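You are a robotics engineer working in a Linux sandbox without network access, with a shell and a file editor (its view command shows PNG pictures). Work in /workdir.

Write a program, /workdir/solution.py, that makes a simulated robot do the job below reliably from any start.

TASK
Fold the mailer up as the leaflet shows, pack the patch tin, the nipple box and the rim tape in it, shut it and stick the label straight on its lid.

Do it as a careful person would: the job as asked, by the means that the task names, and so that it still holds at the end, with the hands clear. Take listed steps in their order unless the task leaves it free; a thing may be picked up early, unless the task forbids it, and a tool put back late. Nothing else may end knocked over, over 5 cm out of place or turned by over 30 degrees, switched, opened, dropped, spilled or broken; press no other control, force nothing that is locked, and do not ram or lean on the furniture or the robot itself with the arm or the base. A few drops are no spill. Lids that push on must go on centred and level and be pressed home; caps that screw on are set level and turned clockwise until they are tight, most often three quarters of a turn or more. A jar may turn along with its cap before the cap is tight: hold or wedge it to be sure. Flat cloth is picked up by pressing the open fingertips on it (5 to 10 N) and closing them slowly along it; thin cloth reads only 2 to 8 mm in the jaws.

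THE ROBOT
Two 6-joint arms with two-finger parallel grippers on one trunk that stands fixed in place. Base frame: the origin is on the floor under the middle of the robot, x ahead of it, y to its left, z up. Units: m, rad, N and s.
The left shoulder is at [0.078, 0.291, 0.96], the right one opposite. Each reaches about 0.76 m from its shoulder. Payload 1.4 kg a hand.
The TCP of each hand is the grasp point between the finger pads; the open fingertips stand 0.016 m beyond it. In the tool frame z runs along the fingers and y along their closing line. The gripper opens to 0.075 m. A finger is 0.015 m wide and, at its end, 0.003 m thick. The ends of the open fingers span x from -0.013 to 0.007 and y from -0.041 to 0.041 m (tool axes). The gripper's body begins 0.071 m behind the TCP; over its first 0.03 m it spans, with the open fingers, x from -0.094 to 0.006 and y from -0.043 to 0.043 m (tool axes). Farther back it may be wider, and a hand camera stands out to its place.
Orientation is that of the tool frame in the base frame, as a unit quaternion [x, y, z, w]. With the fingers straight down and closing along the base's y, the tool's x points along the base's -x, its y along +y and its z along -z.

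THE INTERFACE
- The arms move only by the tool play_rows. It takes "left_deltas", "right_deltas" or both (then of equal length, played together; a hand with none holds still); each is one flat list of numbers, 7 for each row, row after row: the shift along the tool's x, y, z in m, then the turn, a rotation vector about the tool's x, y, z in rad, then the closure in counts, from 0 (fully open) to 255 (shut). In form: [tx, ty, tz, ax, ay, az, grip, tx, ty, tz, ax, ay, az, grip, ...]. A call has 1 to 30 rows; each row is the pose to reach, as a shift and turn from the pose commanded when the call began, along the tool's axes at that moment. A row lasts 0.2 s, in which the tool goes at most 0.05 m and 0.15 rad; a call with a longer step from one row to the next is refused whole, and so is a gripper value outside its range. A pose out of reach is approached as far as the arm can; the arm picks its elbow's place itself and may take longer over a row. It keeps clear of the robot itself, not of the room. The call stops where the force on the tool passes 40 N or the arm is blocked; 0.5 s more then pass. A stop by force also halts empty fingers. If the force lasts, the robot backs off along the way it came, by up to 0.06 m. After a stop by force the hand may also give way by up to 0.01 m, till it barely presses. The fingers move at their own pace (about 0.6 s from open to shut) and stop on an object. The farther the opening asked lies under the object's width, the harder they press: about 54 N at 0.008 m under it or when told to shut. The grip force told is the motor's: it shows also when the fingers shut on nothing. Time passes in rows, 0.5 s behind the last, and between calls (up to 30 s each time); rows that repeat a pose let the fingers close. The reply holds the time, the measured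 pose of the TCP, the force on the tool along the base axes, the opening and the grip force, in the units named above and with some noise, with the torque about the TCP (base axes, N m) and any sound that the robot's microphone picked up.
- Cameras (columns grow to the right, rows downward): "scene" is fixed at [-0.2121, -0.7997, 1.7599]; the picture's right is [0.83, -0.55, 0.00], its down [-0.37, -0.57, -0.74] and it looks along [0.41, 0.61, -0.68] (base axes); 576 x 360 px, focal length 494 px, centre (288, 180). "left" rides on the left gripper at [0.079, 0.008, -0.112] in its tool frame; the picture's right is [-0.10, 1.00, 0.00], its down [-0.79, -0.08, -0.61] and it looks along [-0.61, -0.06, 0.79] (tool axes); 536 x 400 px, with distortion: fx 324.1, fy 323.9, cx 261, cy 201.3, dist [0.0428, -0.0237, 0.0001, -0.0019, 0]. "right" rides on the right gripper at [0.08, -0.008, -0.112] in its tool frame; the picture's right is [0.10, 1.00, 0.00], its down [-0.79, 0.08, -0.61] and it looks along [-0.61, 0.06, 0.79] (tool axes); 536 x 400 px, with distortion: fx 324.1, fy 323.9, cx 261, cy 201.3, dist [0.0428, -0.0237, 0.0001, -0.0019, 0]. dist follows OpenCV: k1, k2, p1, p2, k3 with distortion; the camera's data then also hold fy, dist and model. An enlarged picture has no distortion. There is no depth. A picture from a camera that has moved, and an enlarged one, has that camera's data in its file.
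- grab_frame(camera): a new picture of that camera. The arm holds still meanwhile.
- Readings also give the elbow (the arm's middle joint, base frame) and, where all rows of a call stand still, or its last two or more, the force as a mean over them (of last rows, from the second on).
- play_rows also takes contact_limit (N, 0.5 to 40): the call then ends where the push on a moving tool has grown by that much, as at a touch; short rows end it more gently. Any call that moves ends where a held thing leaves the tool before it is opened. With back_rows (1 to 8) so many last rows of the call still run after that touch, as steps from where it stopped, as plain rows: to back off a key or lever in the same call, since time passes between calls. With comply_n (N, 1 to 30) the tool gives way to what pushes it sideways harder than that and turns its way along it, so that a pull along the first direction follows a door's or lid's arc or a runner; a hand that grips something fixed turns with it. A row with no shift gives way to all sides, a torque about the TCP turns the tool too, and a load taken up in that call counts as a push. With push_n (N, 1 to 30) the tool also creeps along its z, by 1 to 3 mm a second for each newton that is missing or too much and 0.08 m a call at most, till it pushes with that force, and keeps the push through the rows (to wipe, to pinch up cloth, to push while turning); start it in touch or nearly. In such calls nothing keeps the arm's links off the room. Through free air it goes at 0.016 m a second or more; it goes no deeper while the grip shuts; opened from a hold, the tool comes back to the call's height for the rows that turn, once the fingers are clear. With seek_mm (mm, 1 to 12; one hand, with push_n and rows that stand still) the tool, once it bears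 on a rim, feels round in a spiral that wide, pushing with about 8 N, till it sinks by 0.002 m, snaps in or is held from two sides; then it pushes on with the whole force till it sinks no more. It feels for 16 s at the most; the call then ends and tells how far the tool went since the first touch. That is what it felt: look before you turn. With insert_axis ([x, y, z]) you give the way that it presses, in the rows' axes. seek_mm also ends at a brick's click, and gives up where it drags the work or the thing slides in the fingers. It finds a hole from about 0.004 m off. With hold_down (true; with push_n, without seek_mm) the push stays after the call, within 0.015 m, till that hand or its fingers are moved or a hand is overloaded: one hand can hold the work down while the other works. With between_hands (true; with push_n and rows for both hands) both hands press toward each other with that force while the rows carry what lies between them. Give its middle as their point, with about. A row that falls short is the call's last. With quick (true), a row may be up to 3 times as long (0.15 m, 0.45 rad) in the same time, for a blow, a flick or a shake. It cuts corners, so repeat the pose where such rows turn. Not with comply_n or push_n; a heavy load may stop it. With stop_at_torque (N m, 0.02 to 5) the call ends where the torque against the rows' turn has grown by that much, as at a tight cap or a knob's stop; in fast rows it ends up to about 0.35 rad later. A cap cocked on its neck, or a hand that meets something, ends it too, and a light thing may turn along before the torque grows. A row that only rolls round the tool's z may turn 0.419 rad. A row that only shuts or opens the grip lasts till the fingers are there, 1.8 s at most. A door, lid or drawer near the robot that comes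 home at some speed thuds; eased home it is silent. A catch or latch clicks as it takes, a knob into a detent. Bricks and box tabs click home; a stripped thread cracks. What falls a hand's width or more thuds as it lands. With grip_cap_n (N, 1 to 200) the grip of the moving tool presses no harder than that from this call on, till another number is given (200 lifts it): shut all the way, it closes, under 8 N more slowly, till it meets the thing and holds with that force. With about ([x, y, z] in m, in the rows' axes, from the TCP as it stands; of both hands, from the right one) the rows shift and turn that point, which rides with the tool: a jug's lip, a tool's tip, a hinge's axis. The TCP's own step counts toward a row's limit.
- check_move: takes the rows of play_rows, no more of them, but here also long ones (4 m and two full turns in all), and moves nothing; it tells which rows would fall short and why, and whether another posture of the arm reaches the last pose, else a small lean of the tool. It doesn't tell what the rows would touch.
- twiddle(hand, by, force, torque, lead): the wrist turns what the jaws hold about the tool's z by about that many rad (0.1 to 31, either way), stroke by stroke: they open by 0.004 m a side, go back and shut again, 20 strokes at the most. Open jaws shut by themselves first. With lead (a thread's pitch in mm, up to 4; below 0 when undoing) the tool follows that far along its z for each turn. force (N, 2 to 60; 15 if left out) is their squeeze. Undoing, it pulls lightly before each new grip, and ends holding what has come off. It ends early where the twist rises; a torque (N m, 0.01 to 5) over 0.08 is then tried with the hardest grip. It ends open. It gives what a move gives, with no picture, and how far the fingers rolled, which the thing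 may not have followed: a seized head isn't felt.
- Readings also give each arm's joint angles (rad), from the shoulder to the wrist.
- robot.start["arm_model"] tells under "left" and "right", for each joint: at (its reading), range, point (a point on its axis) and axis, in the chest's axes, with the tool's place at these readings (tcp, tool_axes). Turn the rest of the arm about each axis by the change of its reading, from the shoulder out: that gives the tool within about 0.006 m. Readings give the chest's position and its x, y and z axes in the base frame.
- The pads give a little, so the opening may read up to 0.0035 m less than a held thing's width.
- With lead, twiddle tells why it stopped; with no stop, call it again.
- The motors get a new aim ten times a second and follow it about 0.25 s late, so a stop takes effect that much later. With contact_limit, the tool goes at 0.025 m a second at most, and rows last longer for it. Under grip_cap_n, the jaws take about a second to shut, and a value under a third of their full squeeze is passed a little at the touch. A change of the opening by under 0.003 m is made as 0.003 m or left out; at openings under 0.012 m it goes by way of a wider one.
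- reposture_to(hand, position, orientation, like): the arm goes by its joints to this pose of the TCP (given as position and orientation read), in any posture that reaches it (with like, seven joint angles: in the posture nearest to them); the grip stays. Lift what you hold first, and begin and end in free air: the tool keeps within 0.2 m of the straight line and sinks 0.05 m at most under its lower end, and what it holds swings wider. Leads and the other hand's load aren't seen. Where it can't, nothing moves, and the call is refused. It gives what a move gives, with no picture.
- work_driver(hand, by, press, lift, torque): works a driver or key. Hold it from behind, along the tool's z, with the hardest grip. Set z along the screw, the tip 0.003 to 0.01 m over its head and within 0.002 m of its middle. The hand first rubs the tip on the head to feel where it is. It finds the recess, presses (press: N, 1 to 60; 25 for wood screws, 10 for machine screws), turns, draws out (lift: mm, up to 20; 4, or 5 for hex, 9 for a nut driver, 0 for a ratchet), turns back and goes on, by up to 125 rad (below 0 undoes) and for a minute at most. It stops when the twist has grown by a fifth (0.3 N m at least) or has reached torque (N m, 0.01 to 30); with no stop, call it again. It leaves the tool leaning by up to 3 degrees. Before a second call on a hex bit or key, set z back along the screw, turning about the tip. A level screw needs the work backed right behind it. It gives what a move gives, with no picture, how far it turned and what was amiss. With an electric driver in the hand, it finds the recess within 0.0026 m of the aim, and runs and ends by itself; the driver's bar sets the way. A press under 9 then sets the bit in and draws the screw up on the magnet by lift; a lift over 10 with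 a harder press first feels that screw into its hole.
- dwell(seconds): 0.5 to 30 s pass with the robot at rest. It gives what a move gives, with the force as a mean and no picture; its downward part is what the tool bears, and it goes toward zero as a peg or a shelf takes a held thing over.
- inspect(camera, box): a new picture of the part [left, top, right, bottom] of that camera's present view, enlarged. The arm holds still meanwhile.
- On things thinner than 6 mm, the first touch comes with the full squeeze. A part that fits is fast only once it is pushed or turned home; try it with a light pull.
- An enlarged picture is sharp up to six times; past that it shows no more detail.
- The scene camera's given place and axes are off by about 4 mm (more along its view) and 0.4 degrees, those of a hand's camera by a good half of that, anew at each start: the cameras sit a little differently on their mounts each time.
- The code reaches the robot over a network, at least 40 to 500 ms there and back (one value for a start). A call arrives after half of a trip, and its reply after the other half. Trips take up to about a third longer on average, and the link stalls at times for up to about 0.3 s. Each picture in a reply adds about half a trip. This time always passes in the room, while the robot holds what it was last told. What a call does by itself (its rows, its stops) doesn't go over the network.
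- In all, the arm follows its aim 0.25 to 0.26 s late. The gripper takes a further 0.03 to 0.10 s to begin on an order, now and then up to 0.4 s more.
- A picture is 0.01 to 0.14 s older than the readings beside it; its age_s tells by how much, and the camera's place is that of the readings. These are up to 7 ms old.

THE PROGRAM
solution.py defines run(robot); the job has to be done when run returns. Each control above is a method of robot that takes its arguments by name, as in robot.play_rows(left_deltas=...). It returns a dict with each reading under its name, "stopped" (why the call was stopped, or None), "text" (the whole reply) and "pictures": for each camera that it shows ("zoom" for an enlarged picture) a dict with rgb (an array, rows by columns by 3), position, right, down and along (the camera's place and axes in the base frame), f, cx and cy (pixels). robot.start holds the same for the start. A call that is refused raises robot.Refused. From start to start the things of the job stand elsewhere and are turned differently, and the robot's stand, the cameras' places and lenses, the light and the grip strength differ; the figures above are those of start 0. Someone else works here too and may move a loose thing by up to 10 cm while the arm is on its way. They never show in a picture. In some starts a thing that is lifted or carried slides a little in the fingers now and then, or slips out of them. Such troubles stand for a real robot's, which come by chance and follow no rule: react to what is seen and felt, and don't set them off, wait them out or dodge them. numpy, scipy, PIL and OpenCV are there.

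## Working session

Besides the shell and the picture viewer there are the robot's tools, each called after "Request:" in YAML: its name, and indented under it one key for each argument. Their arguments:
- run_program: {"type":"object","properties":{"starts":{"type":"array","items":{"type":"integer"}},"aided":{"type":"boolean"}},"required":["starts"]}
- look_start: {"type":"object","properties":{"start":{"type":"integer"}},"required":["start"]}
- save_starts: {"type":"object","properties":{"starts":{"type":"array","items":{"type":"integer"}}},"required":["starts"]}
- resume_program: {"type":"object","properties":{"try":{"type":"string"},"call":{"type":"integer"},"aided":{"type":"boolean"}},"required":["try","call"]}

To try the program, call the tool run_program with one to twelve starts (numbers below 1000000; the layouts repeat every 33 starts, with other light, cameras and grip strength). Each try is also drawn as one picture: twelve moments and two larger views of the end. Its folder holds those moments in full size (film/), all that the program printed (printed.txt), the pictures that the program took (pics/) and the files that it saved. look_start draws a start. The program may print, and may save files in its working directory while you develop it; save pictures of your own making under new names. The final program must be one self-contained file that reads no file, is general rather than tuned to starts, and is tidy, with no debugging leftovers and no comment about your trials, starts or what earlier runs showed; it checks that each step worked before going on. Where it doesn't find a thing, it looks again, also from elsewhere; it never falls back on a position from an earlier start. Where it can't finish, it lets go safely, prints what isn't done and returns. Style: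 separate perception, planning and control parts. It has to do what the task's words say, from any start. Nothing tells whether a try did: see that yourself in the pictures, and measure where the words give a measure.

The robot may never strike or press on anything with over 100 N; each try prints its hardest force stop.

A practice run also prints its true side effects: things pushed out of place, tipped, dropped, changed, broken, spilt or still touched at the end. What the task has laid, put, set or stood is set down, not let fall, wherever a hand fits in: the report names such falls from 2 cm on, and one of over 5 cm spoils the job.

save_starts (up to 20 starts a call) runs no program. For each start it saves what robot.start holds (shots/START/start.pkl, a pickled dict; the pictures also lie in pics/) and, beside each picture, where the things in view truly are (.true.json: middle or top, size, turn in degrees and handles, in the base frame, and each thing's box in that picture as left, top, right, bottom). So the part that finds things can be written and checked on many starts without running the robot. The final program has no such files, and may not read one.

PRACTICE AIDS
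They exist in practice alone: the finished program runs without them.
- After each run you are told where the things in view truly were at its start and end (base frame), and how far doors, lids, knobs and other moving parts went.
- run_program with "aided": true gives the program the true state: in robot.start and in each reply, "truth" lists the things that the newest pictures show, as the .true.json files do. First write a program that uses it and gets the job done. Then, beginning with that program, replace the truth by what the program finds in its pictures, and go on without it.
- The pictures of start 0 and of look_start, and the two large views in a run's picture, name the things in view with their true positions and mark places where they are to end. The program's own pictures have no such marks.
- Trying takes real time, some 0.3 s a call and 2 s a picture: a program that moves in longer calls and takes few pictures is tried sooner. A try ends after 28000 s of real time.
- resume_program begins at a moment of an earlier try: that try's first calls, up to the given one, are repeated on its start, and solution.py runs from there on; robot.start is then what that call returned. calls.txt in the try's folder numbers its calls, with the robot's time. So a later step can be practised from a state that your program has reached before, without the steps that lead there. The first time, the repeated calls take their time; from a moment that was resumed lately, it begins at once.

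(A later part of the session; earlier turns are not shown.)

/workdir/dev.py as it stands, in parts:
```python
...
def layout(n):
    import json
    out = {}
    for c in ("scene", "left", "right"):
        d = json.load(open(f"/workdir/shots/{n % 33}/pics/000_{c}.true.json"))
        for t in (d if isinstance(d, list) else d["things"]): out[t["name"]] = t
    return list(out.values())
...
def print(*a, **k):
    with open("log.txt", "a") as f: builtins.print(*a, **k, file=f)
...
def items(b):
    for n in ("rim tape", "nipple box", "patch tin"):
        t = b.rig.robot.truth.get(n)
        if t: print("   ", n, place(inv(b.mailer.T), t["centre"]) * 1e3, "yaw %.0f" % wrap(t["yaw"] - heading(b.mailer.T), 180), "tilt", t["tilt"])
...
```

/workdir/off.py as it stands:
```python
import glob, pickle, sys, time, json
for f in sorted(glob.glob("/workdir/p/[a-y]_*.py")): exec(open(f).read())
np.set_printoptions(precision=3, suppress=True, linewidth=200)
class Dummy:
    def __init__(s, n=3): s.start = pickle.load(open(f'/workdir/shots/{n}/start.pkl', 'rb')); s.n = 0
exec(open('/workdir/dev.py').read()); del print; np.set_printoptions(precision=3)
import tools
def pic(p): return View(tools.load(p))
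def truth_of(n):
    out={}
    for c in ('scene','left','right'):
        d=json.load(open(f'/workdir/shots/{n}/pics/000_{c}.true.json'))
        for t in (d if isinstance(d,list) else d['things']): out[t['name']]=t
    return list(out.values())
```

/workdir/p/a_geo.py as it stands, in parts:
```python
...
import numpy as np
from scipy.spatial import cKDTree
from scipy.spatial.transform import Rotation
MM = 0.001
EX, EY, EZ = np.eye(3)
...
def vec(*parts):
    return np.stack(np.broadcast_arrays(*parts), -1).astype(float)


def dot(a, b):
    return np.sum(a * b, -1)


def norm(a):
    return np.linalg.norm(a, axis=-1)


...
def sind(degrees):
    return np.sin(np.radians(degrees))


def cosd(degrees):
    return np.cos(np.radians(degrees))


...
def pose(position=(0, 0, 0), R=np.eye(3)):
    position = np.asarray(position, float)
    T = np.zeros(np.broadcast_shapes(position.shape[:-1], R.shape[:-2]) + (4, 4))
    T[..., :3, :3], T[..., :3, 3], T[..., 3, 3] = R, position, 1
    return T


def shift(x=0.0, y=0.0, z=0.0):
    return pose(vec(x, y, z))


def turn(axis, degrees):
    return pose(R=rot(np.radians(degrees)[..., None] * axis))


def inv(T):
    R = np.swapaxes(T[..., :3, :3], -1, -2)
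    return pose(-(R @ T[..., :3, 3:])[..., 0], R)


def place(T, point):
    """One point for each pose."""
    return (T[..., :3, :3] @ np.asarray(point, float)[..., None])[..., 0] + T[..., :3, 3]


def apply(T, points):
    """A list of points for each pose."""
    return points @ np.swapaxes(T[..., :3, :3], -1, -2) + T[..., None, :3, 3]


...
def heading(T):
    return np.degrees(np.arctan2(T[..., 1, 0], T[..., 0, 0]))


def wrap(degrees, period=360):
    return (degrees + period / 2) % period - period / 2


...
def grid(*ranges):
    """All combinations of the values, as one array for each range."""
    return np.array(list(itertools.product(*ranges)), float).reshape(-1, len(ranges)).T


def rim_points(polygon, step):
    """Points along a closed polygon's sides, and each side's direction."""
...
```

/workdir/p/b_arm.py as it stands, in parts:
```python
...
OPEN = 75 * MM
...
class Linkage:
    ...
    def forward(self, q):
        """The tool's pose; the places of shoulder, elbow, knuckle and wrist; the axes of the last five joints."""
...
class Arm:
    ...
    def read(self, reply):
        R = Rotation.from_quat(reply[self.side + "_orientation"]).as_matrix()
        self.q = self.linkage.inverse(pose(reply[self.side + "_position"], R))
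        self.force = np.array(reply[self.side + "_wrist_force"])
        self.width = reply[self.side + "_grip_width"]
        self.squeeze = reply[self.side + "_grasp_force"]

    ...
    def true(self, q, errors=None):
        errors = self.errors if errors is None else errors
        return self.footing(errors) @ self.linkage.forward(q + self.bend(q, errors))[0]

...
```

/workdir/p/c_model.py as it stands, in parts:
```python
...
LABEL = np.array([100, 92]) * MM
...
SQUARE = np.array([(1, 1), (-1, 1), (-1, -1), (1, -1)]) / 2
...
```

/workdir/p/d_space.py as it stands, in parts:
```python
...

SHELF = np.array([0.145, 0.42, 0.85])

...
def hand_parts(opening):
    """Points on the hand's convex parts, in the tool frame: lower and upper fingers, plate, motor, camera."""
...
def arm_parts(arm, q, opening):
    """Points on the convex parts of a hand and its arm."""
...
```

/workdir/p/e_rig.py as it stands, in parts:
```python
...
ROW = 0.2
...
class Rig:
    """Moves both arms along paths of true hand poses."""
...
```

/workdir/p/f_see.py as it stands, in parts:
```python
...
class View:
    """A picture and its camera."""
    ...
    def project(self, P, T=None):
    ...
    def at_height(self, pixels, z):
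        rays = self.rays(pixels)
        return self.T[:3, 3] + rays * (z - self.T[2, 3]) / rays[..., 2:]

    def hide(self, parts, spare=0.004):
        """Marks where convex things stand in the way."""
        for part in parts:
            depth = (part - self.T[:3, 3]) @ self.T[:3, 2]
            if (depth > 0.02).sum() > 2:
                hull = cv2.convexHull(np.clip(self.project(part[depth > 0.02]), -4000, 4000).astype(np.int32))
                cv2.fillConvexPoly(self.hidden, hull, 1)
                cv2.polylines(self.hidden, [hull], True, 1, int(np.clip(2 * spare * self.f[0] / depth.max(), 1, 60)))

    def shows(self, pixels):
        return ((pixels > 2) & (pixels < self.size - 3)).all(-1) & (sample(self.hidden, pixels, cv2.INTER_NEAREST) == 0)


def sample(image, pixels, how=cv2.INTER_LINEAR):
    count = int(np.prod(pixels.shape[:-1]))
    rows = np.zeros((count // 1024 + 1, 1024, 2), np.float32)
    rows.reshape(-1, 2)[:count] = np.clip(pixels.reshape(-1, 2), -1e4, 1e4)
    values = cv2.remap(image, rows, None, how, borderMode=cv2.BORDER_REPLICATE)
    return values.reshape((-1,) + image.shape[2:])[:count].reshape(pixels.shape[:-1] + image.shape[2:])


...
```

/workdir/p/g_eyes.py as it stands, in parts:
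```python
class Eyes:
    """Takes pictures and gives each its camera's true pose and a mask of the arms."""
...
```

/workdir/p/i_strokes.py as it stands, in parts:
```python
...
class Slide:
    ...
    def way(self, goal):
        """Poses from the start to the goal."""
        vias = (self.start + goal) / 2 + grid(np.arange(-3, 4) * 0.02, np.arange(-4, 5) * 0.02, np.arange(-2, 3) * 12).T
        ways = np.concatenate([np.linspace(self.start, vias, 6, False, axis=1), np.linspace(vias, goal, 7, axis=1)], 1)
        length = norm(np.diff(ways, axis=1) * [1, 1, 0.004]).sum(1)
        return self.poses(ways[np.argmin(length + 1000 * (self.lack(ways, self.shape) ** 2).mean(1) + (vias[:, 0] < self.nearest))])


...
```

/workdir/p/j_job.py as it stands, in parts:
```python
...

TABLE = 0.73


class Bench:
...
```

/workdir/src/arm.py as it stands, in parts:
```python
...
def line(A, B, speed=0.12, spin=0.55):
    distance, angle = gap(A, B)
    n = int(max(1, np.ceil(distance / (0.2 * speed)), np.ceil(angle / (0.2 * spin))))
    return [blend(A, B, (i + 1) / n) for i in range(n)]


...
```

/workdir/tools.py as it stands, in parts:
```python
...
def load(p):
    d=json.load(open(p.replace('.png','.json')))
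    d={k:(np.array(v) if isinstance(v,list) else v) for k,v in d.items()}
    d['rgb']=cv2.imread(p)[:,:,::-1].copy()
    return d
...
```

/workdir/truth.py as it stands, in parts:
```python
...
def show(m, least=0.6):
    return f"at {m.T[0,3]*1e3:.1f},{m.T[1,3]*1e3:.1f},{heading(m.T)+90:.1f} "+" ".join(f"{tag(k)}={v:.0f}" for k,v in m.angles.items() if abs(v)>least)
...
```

View /workdir/v/a.png

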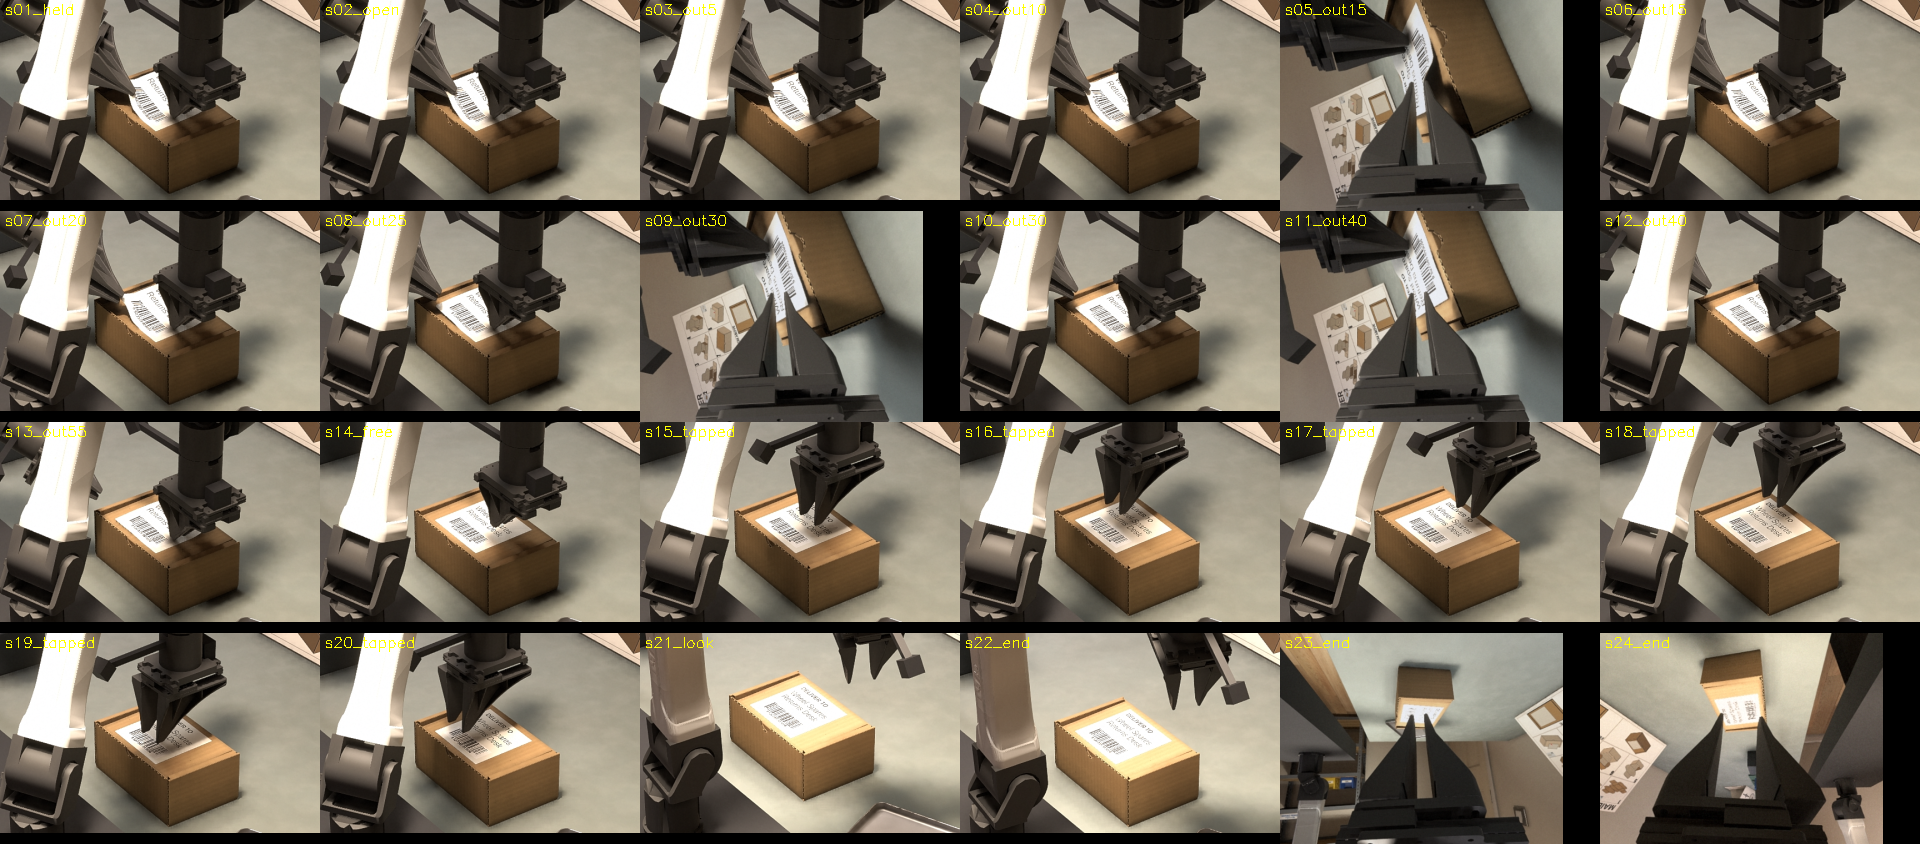

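```bash
cd /workdir
cat > t_i.py <<'EOF'
exec(open('/workdir/off.py').read())
names=set()
for n in range(33):
    d={t['name']:t for t in layout(n)}; names|=set(d)
    if 'label feeder' not in d: print(n,'no feeder'); continue
    f=d['label feeder']; F=shift(*f['centre'][:2])@turn(EZ,f['yaw'])@shift(0,-0.0365)
    o=[]
    for k in d:
        if not k.startswith(('mailer','label','patch','nipple box','rim','spares')):
            p=place(inv(F),d[k]['centre']); o.append('%s %.0f,%.0f,%.0f'%(k[:9],p[0]*1e3,p[1]*1e3,d[k]['foot_top_z'][1]*1e3-730))
    print(n,'%.0f,%.0f,%.0f'%(F[0,3]*1e3,F[1,3]*1e3,wrap(f['yaw']+90)),' | '.join(sorted(o)))
print([n for n in names if not n.startswith('mailer')])
print([t for t in layout(3) if 'driver' in t['name'] or 'rack' in t['name']])
EOF
python3 t_i.py; python3 - <<'EOF'
import cv2,numpy as np
ims=[cv2.imread(f'/workdir/shots/{n}/pics/000_scene.png') for n in (0,2,7,18,22,30)]
cv2.imwrite('/workdir/v/a.png',np.vstack([np.hstack(ims[:3]),np.hstack(ims[3:])]))
EOF
```

```text
0 no feeder
1 no feeder
2 no feeder
3 no feeder
4 no feeder
5 357,348,20 blue nipp -115,101,120 | driver ho -116,99,46 | front whe -357,181,381 | plug rack -196,-5,22
6 451,326,6 blue nipp -162,28,120 | driver ho -162,26,46 | front whe -416,48,381 | plug rack -215,-94,22
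7 no feeder
8 no feeder
9 351,359,-4 blue nipp -135,52,120 | driver ho -135,50,46 | front whe -389,27,381 | plug rack -166,-77,22
10 299,397,-17 blue nipp -155,18,120 | driver ho -155,16,46 | plug rack -157,-115,22
11 no feeder
12 no feeder
13 no feeder
14 no feeder
15 333,328,-3 blue nipp -166,71,120 | driver ho -166,69,46 | plug rack -199,-58,22
16 no feeder
17 307,325,-12 blue nipp -124,30,120 | driver ho -124,28,46 | front whe -372,-30,381 | plug rack -137,-103,22
18 no feeder
19 no feeder
20 no feeder
21 no feeder
22 405,267,37 
23 no feeder
24 no feeder
25 no feeder
26 no feeder
27 369,350,-18 blue nipp -194,-18,120 | driver ho -193,-20,46 | plug rack -192,-151,22
28 no feeder
29 359,429,15 blue nipp -142,93,120 | driver ho -143,91,46 | plug rack -214,-19,22
30 no feeder
31 no feeder
32 no feeder
['rim tape', 'patch tin', 'spares tray', 'label', 'plug rack', 'rim plug', 'front wheel', 'driver holder', 'label feeder', 'nipple box', 'blue nipple driver']
[]
```

View /workdir/v/a.png

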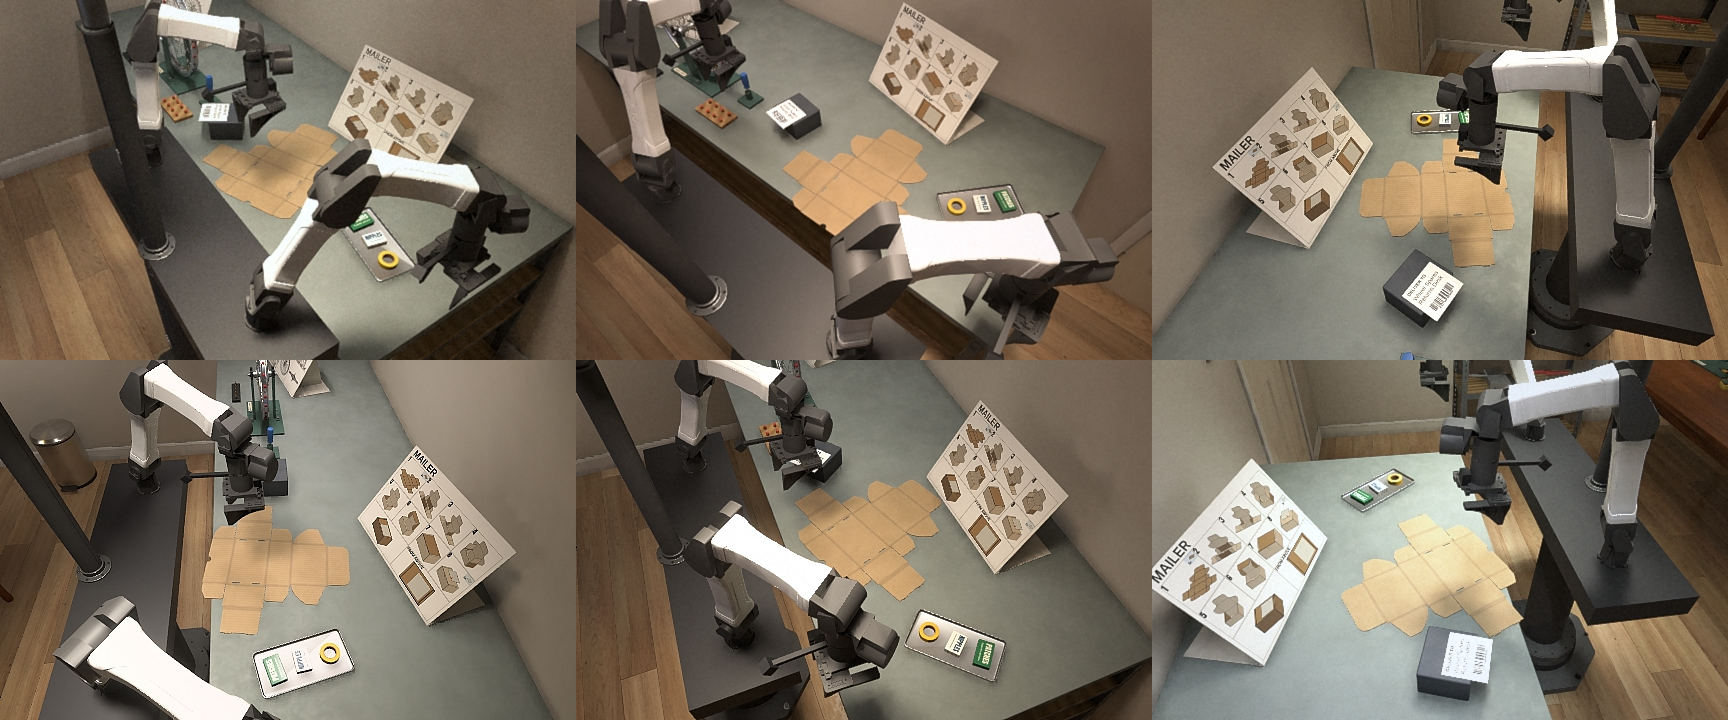

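```bash
cd /workdir && cat > t_i.py <<'EOF'
exec(open('/workdir/off.py').read())
ims=[]
for n in range(33):
    d=json.load(open(f'/workdir/shots/{n}/pics/000_right.true.json')); d=d if isinstance(d,list) else d['things']
    t=[t for t in d if t['name']=='nipple box'][0]
    k=[k for k in t if 'box' in k][0]; bx=np.array(t[k]); c=(bx[:2]+bx[2:])/2
    im=cv2.imread(f'/workdir/shots/{n}/pics/000_right.png')
    M=np.array([[1.2,0,135-1.2*c[0]],[0,1.2,110-1.2*c[1]]]); o=cv2.warpAffine(im,M,(270,220)); cv2.putText(o,str(n),(3,14),0,0.5,(0,255,255)); ims.append(o)
ims+=[0*o]*2
cv2.imwrite('v/a.png',np.vstack([np.hstack(ims[i:i+7]) for i in range(0,35,7)]))
print(t)
EOF
python3 t_i.py
```

```text
Traceback (most recent call last):
  File "/workdir/t_i.py", line 6, in <module>
    k=[k for k in t if 'box' in k][0]; bx=np.array(t[k]); c=(bx[:2]+bx[2:])/2
      ~~~~~~~~~~~~~~~~~~~~~~~~~~~~^^^
IndexError: list index out of range
```

View /workdir/v/a.png

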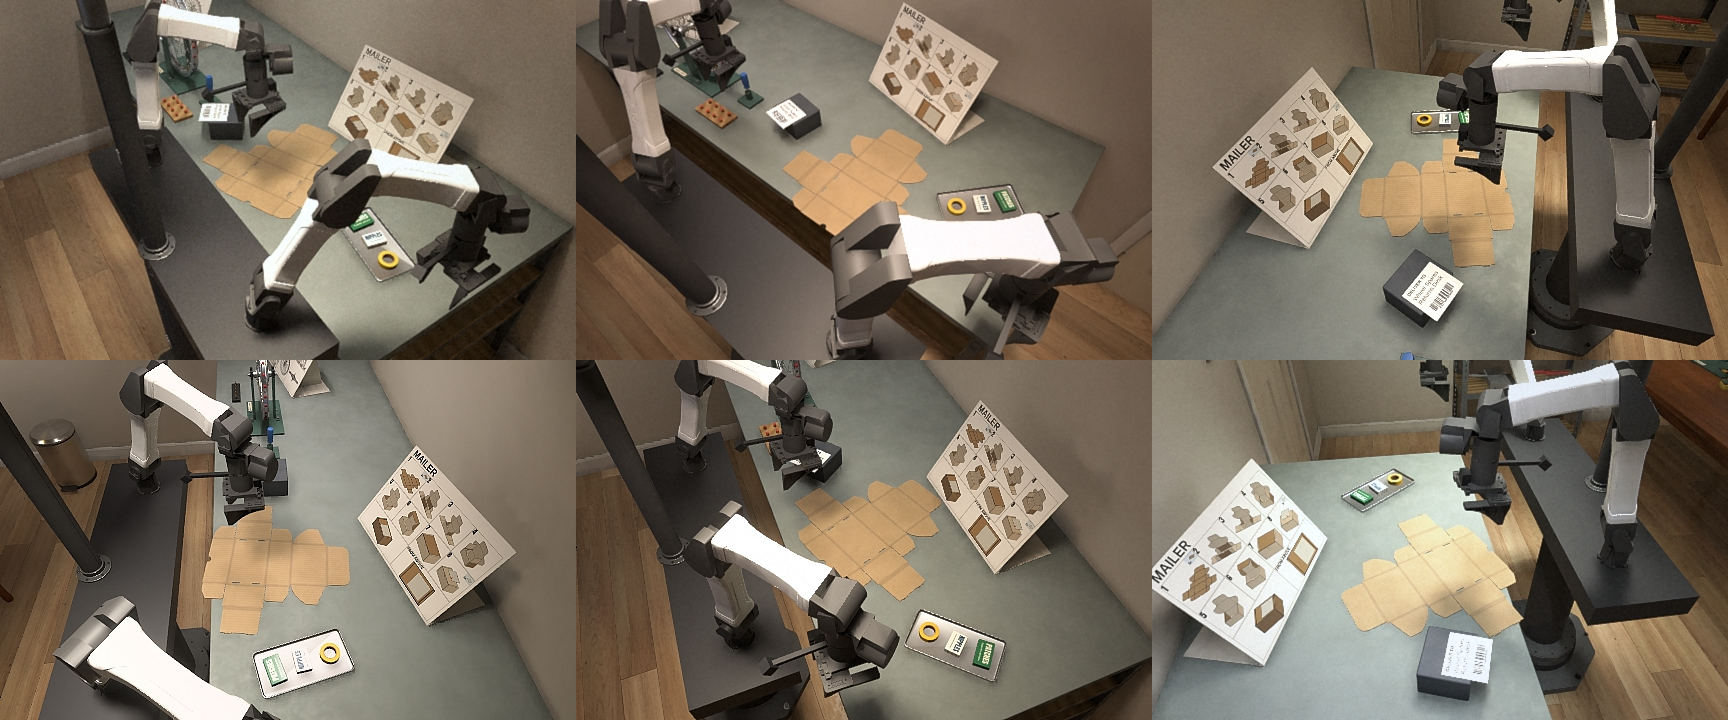

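```bash
cd /workdir && cat > t_i.py <<'EOF'
exec(open('/workdir/off.py').read())
ims=[]
for n in range(33):
    v=View(pickle.load(open(f'/workdir/shots/{n}/start.pkl','rb'))['pictures']['right'])
    t=[t for t in layout(n) if t['name']=='nipple box'][0]; c=v.project(np.array(t['centre']))
    im=v.rgb[:,:,::-1]
    M=np.array([[1.1,0,135-1.1*c[0]],[0,1.1,110-1.1*c[1]]]); o=cv2.warpAffine(im,M,(270,220)); cv2.putText(o,str(n),(3,14),0,0.5,(0,255,255)); ims.append(o)
ims+=[0*o]*2
cv2.imwrite('v/a.png',np.vstack([np.hstack(ims[i:i+7]) for i in range(0,35,7)]))
print(t)
EOF
python3 t_i.py
```

```text
{'name': 'nipple box', 'centre': [0.57, -0.436, 0.742], 'size': [0.058, 0.04, 0.017], 'yaw': 88.0, 'tilt': 0, 'foot_top_z': [0.734, 0.751], 'box': [173, 203, 189, 236]}
```

View /workdir/v/a.png

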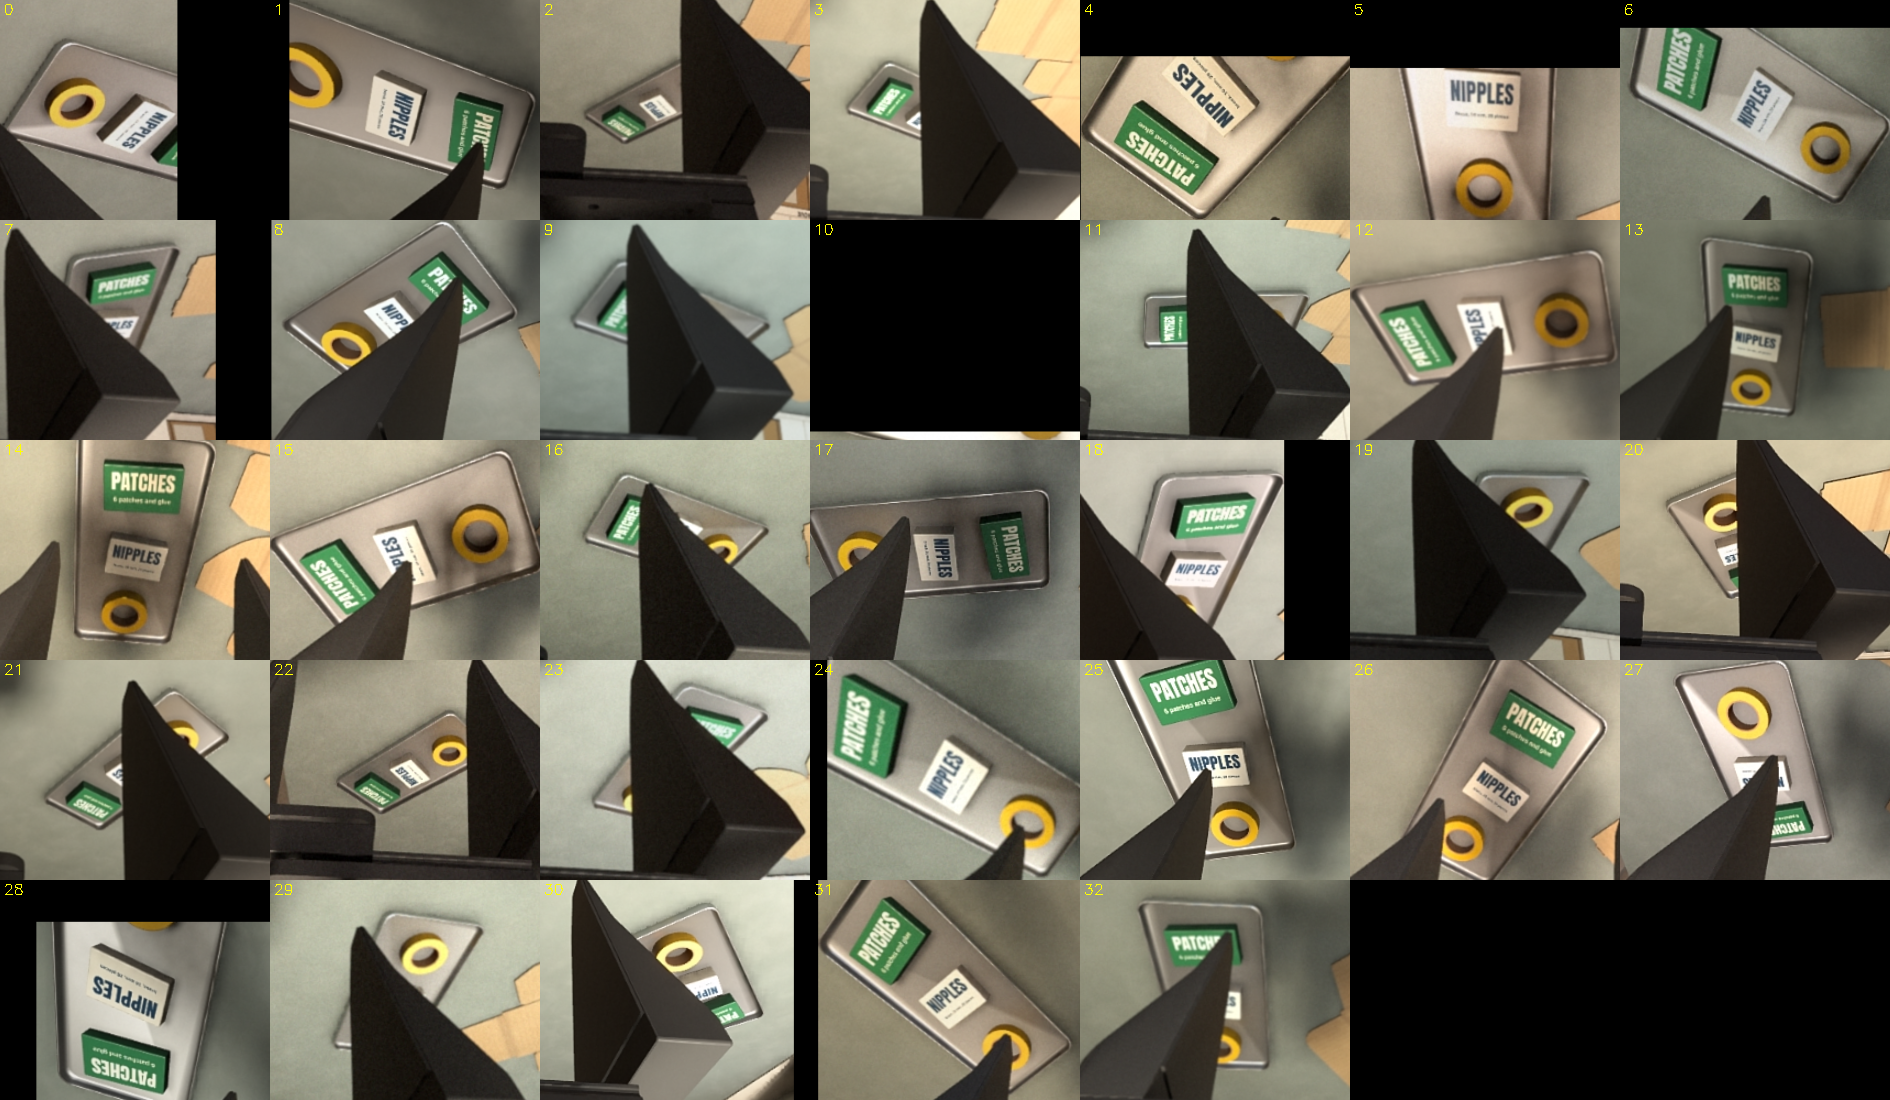

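```bash
cd /workdir && cat > t_i.py <<'EOF'
exec(open('/workdir/off.py').read())
for n in range(33):
    d={t['name']:t for t in layout(n)}
    o=['%s %.0f,%.0f'%(k[:6],d[k]['centre'][0]*1e3,d[k]['centre'][1]*1e3) for k in ('label','blue nipple driver','plug rack','front wheel') if k in d]
    if len(o)>1: print(n,' | '.join(o))
for k in ('blue nipple driver','plug rack','front wheel','driver holder','rim plug'):
    print([ (t['size'],t['yaw'],t['foot_top_z']) for n in (5,6,9,17) for t in layout(n) if t['name']==k][:2],k)
# rectified prints
ims=[]
for n,name,z in ((28,'nipple box',0.751),(14,'nipple box',0.751),(4,'patch tin',0.75),(15,'rim tape',0.75)):
    v=View(pickle.load(open(f'/workdir/shots/{n}/start.pkl','rb'))['pictures']['right'])
    t=[t for t in layout(n) if t['name']==name][0]
    d=json.load(open(f'/workdir/shots/{n}/pics/000_right.true.json')); d=d if isinstance(d,list) else d['things']
    bx=np.array([x for x in d if x['name']==name][0]['box']); c=v.at_height((bx[:2]+bx[2:])/2,z-0.008)
    T=shift(*c[:2],z)@turn(EZ,t['yaw']); x,y=np.meshgrid(np.arange(-200,200)*0.00025,np.arange(160,-160,-1)*0.00025)
    im=sample(v.rgb,v.project(apply(T,vec(x,y,0).reshape(-1,3)).reshape(x.shape+(3,))))[:,:,::-1].copy()
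    for k in range(0,400,40): cv2.line(im,(k,0),(k,8),(0,0,255)); cv2.line(im,(0,k),(8,k),(0,0,255))
    ims.append(im)
v=View(pickle.load(open(f'/workdir/shots/7/start.pkl','rb'))['pictures']['scene'])
cv2.imwrite('v/a.png',np.hstack(ims))
EOF
python3 t_i.py
```

```text
2 label 496,321 | blue n 512,540 | plug r 385,580
5 label 356,347 | blue n 412,490 | plug r 285,530 | front  405,745
6 label 450,326 | blue n 462,490 | plug r 335,530 | front  455,745
9 label 350,358 | blue n 412,490 | plug r 285,530 | front  405,745
10 label 299,397 | blue n 362,540 | plug r 235,580
15 label 332,328 | blue n 412,490 | plug r 285,530
17 label 306,325 | blue n 362,440 | plug r 235,480 | front  355,695
20 label 462,282 | blue n 512,440 | plug r 385,480
23 label 480,232 | blue n 512,440 | plug r 385,480
27 label 369,350 | blue n 412,540 | plug r 285,580
29 label 359,428 | blue n 412,590 | plug r 285,630
32 label 431,327 | blue n 512,440 | plug r 385,480
[([0.024, 0.022, 0.108], -90.0, [0.742, 0.85]), ([0.024, 0.022, 0.108], -90.0, [0.742, 0.85])] blue nipple driver
[([0.15, 0.072, 0.022], -90.0, [0.73, 0.752]), ([0.15, 0.072, 0.022], -90.0, [0.73, 0.752])] plug rack
[([0.361, 0.361, 0.116], -90.0, [0.749, 1.111]), ([0.361, 0.361, 0.116], -90.0, [0.749, 1.111])] front wheel
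[([0.07, 0.07, 0.046], -90.0, [0.73, 0.776]), ([0.07, 0.07, 0.046], -90.0, [0.73, 0.776])] driver holder
[([0.01, 0.01, 0.008], -90.0, [0.748, 0.756])] rim plug
```

View /workdir/v/a.png

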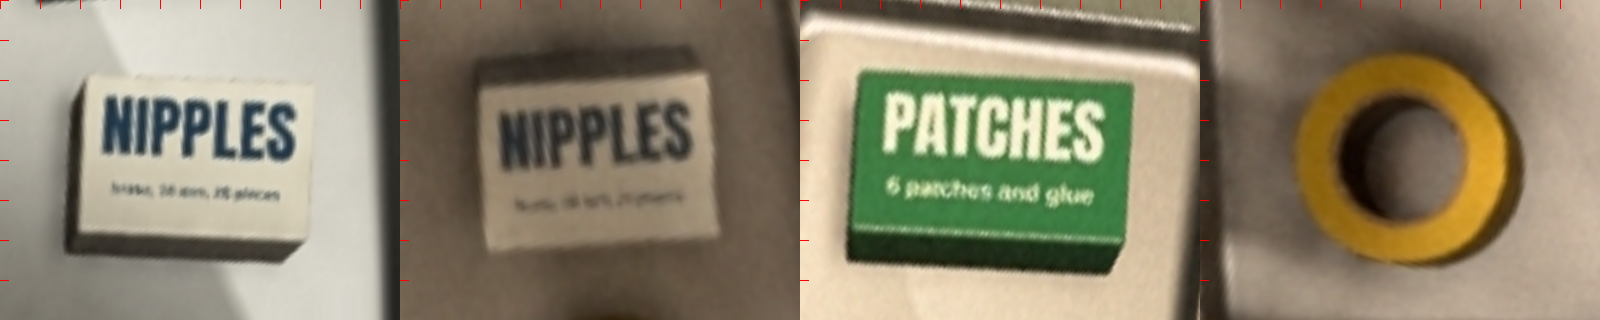

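```bash
cd /workdir && cat > t_i.py <<'EOF'
exec(open('/workdir/off.py').read())
import glob
ims=[]
for f in ['runs/067_start15/pics/'+p for p in sorted(__import__('os').listdir('runs/067_start15/pics')) if p.endswith('.png')][1:2]+['shots/7/pics/000_scene.png']:
    v=pic(f); print(f)
    if 'shots' in f: t=[t for t in layout(7) if t['name']=='label'][0]
    else: t=[t for t in layout(15) if t['name']=='label'][0]
    T=shift(*t['centre'])@turn(EZ,t['yaw']); x,y=np.meshgrid(np.arange(-300,300)*0.00033333,np.arange(360,-240,-1)*0.00033333)
    im=sample(v.rgb,v.project(apply(T,vec(x,y,0).reshape(-1,3)).reshape(x.shape+(3,))))[:,:,::-1].copy()
    for k in range(0,600,30): cv2.line(im,(k,0),(k,8),(0,0,255)); cv2.line(im,(0,k),(8,k),(0,0,255))
    ims.append(im)
cv2.imwrite('v/a.png',np.hstack(ims))
EOF
python3 t_i.py
```

```text
runs/067_start15/pics/689_left.png
shots/7/pics/000_scene.png
```

View /workdir/v/a.png

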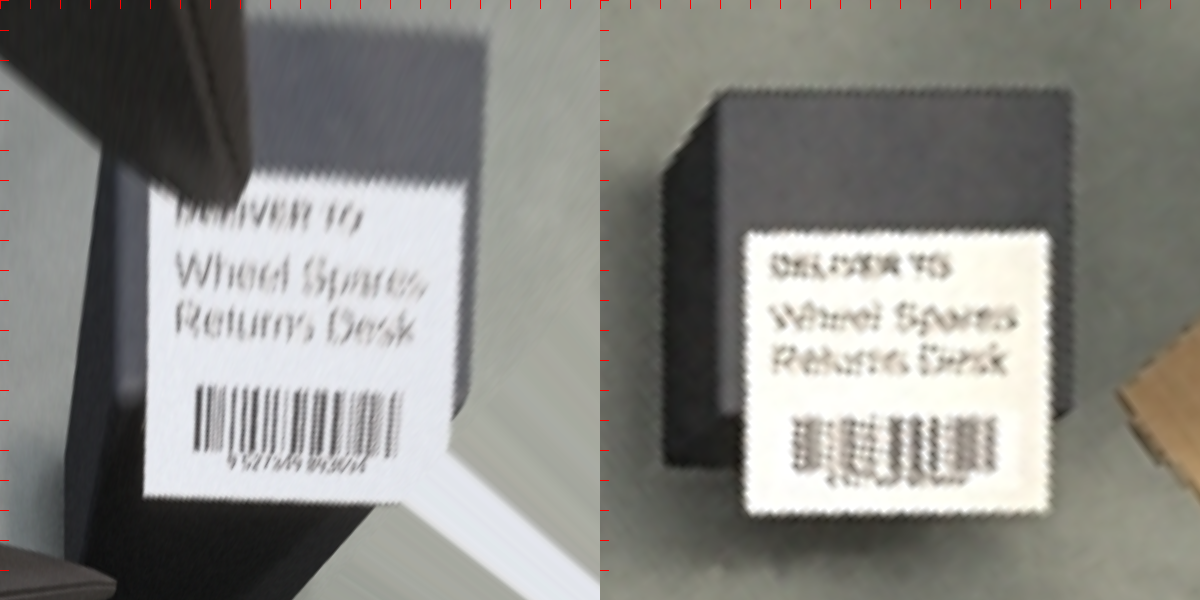

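```bash
cd /workdir && cat > p/f_things.py <<'EOF'


# ---------------------------------------------------------------- perception: the other things

LIGHT, YELLOW, GREEN, BLUE = np.array([(1, 1, 1), (1.5, 1.5, -3), (-1.5, 3, -1.5), (-3, 0, 3)]) / 3


class Pattern:
    """How a thing's flat top looks. Each mark is an outline (mm), a colour that is stronger within it than around it,
    and the contrast at which it counts in full. `period` is the turn after which the pattern looks the same."""

    def __init__(self, marks, period=360, where=None):
        rims = [rim_points(outline * MM, np.clip(cv2.arcLength(outline.astype(np.float32), True) / 22, 6, 12) * MM) for outline, _, _ in marks]
        points, ways = (np.vstack(part) for part in zip(*rims))
        colours = np.vstack([np.tile(colour / contrast, (len(rim[0]), 1)) for rim, (_, colour, contrast) in zip(rims, marks)])
        kept = where(points) if where else slice(None)
        self.points, self.outward, self.colours = vec(*points[kept].T, 0), vec(ways[kept, 1], -ways[kept, 0], 0), colours[kept]
        self.period, self.radius = period, norm(self.points).max()

    def score(self, views, T, width):
        """How well the views bear the pattern out at each pose, 1 at best. Colours are taken `width` either side of the lines."""
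        total, count = np.zeros((2, len(T)))
        pairs = np.vstack([self.points - width * self.outward, self.points + width * self.outward])
        for view in views:
            distance = np.median(norm(T[:, :3, 3] - view.T[:3, 3]))
            soft = cv2.GaussianBlur(view.rgb.astype(np.float32), (0, 0), max(0.5, 0.45 * width * view.f[0] / distance))
            near = np.flatnonzero((np.abs(view.project(T[:, :3, 3]) - view.size / 2) < 0.6 * view.size).all(1))
            for part in np.array_split(near, len(near) // 4000 + 1):
                pixels = view.project(apply(T[part], pairs)).reshape(len(part), 2, len(self.points), 2)
                (within, beyond), seen = np.moveaxis(sample(soft, pixels), 1, 0), view.shows(pixels).all(1)
                contrast = dot(within - beyond, self.colours) / ((within + beyond) @ LIGHT + 30)
                total[part] += (np.tanh(contrast) * seen).sum(1)
                count[part] += seen.sum(1)
        return total / np.maximum(count, 0.75 * len(self.points))

    def find(self, views, places):
        """The pattern's likeliest level pose at or near these points, which lie up to a quarter of its radius apart, and its score."""
        step = self.radius / 4
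        T = (pose(places)[:, None] @ turn(EZ, np.arange(0, max(self.period, 1), 20.0))).reshape(-1, 4, 4)
        for kept in (40, 12, 4, 1, 1):
            T = T[np.argsort(-self.score(views, T, np.clip(0.6 * step, 0.0012, 0.009)))[:kept]]
            step /= 2.2
            x, y, angle = grid(*[np.arange(-2, 3) * step] * 2, np.degrees(np.arange(-2, 3) * step / self.radius) if self.period else [0])
            T = (T[:, None] @ shift(x, y) @ turn(EZ, angle)).reshape(-1, 4, 4)
        scores = self.score(views, T, 0.0012)
        return T[scores.argmax()], scores.max()

    def area(self, middle, span):
        """Places for `find` within a span (in x and y) of a point."""
        step = self.radius / 4
        return middle + grid(*[np.arange(-int(half / step), int(half / step) + 1) * step for half in np.broadcast_to(span, 2)], [0]).T


CIRCLE = vec(cosd(np.arange(0, 360, 20)), sind(np.arange(0, 360, 20))) / 2
PRINT, BARCODE = SQUARE * (49, 15) + (0, 7.5), SQUARE * (67, 18) + (0, -24)
PATTERNS = {
    "rim tape": Pattern([(CIRCLE * 52.6, YELLOW, 0.25), (CIRCLE * 32, -YELLOW, 0.25)], 0),
    "nipple box": Pattern([(SQUARE * (58, 40), LIGHT, 0.15), (PRINT, -LIGHT, 0.15), (PRINT, BLUE, 0.06)]),
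    "patch tin": Pattern([(SQUARE * (70, 42), GREEN, 0.15), (SQUARE * (55, 16) + (0, 7.5), LIGHT, 0.15)]),
    "label": Pattern([(SQUARE * LABEL / MM, LIGHT, 0.2), (BARCODE, -LIGHT, 0.08)])}


def bare(view):
    """Where a picture shows wide, even faces, such as the table's."""
    soft = np.log(cv2.GaussianBlur(view.rgb.astype(np.float32), (0, 0), 1.2) + 25)
    busy = cv2.morphologyEx(soft, cv2.MORPH_GRADIENT, np.ones((3, 3))).max(2) > 0.075
    span = int(0.016 * view.f[0] / norm(view.at_height(view.size / 2, TABLE) - view.T[:3, 3])) * 2 + 1
    return cv2.morphologyEx(1 - busy.astype(np.uint8), cv2.MORPH_OPEN, cv2.getStructuringElement(cv2.MORPH_ELLIPSE, (span, span)))


def clutter(views, known):
    """Points on what else stands on the table: no view looks through them at a bare face or at the known convex parts."""
    cell = 0.012
    ranges = np.arange(0.15, 0.85, cell), np.arange(-0.8, 0.85, cell), TABLE + np.arange(0.024, 0.4, cell)
    P = vec(*np.meshgrid(*ranges, indexing="ij"))
    taken, seen = np.ones(P.shape[:-1], bool), 0
    for view in views:
        pixels, free = view.project(P), bare(view)
        for part in known:
            free |= view.cover([part], 0.008)
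        shown = view.shows(pixels) & ((P - view.T[:3, 3]) @ view.T[:3, 2] > 0.05)
        taken &= ~shown | (sample(free, pixels, cv2.INTER_NEAREST) == 0)
        seen = seen + shown
    labels = ndimage.label(taken & (seen > 1), np.ones((3, 3, 3)))[0]
    return P[np.isin(labels, labels[:, :, 0]) & (labels > 0)]
EOF
python3 - <<'EOF'
s=open('/workdir/p/f_see.py').read()
old=s[s.index('    def hide(self, parts, spare=0.004):'):s.index('    def shows(self, pixels):')]
new='''    def cover(self, parts, spare):
        """A mask of where these convex things show."""
        mask = np.zeros_like(self.hidden)
        for part in parts:
            depth = (part - self.T[:3, 3]) @ self.T[:3, 2]
            if (depth > 0.02).sum() > 2:
                hull = cv2.convexHull(np.clip(self.project(part[depth > 0.02]), -4000, 4000).astype(np.int32))
                cv2.fillConvexPoly(mask, hull, 1)
                cv2.polylines(mask, [hull], True, 1, int(np.clip(2 * spare * self.f[0] / depth.max(), 1, 60)))
        return mask

    def hide(self, parts, spare=0.004):
        """Marks where convex things stand in the way."""
        self.hidden |= self.cover(parts, spare)

'''
open('/workdir/p/f_see.py','w').write(s.replace(old,new))
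s=open('/workdir/p/a_geo.py').read()
s=s.replace("from scipy.spatial import cKDTree","from scipy import ndimage\nfrom scipy.spatial import cKDTree")
open('/workdir/p/a_geo.py','w').write(s)
s=open('/workdir/p/j_job.py').read()
s=s.replace("TABLE = 0.73\n\n","")
open('/workdir/p/j_job.py','w').write(s)
s=open('/workdir/p/d_space.py').read()
s=s.replace("SHELF = np.array","TABLE = 0.73\nSHELF = np.array")
open('/workdir/p/d_space.py','w').write(s)
EOF
cat > t_j.py <<'EOF'
exec(open('/workdir/off.py').read())
H={'rim tape':0.75,'nipple box':0.751,'patch tin':0.75,'label':0.805}
for n in range(int(sys.argv[1]),int(sys.argv[2])):
    rig=Rig(Dummy(n)); eyes=Eyes(rig); out=[]
    for cam in ('scene','right','left'):
        v=View(rig.robot.start['pictures'][cam])
        if cam=='scene':
            for a in rig.arms: v.hide(arm_parts(a,a.q,a.width),0.008)
        else:
            a=getattr(rig,cam); v.hide([apply(a.linkage.forward(a.q)[0],p) for p in hand_parts(OPEN)[:5]])
        d=json.load(open(f'/workdir/shots/{n}/pics/000_{cam}.true.json')); d={t['name']:t for t in (d if isinstance(d,list) else d['things'])}
        for name,pat in PATTERNS.items():
            sg=1 if name=='label' else -1
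            if cam==('right' if sg>0 else 'left'): continue
            t0=time.time(); T,sc=pat.find([v],pat.area(vec(0.45,0.38*sg,H[name]),(0.27,0.27))); 
            if name in d:
                bx=np.array(d[name]['box']); c=v.at_height((bx[:2]+bx[2:])/2-0.5,d[name]['centre'][2]); e=norm((T[:3,3]-c)[:2])*1e3
                out.append('%s:%s %.2f %s'%(cam[0],name[0],sc,'%.0f/%.0f'%(e,wrap(heading(T)-d[name]['yaw'],180 if sg<0 else 360)*(name[0]!='r')) if e<25 else 'XX'))
            else: out.append('%s:%s %.2f --'%(cam[0],name[0],sc))
    print(n,' | '.join(out),'%.1fs'%(time.time()-t0),flush=True)
EOF
(python3 t_j.py 0 12 > v/j1.txt &  python3 t_j.py 12 24 > v/j2.txt; wait); cat v/j1.txt v/j2.txt
```

```text
Traceback (most recent call last):
  File "/workdir/t_j.py", line 17, in <module>
    bx=np.array(d[name]['box']); c=v.at_height((bx[:2]+bx[2:])/2-0.5,d[name]['centre'][2]); e=norm((T[:3,3]-c)[:2])*1e3
                ~~~~~~~^^^^^^^
KeyError: 'box'
Traceback (most recent call last):
  File "/workdir/t_j.py", line 17, in <module>
    bx=np.array(d[name]['box']); c=v.at_height((bx[:2]+bx[2:])/2-0.5,d[name]['centre'][2]); e=norm((T[:3,3]-c)[:2])*1e3
                ~~~~~~~^^^^^^^
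KeyError: 'box'
```

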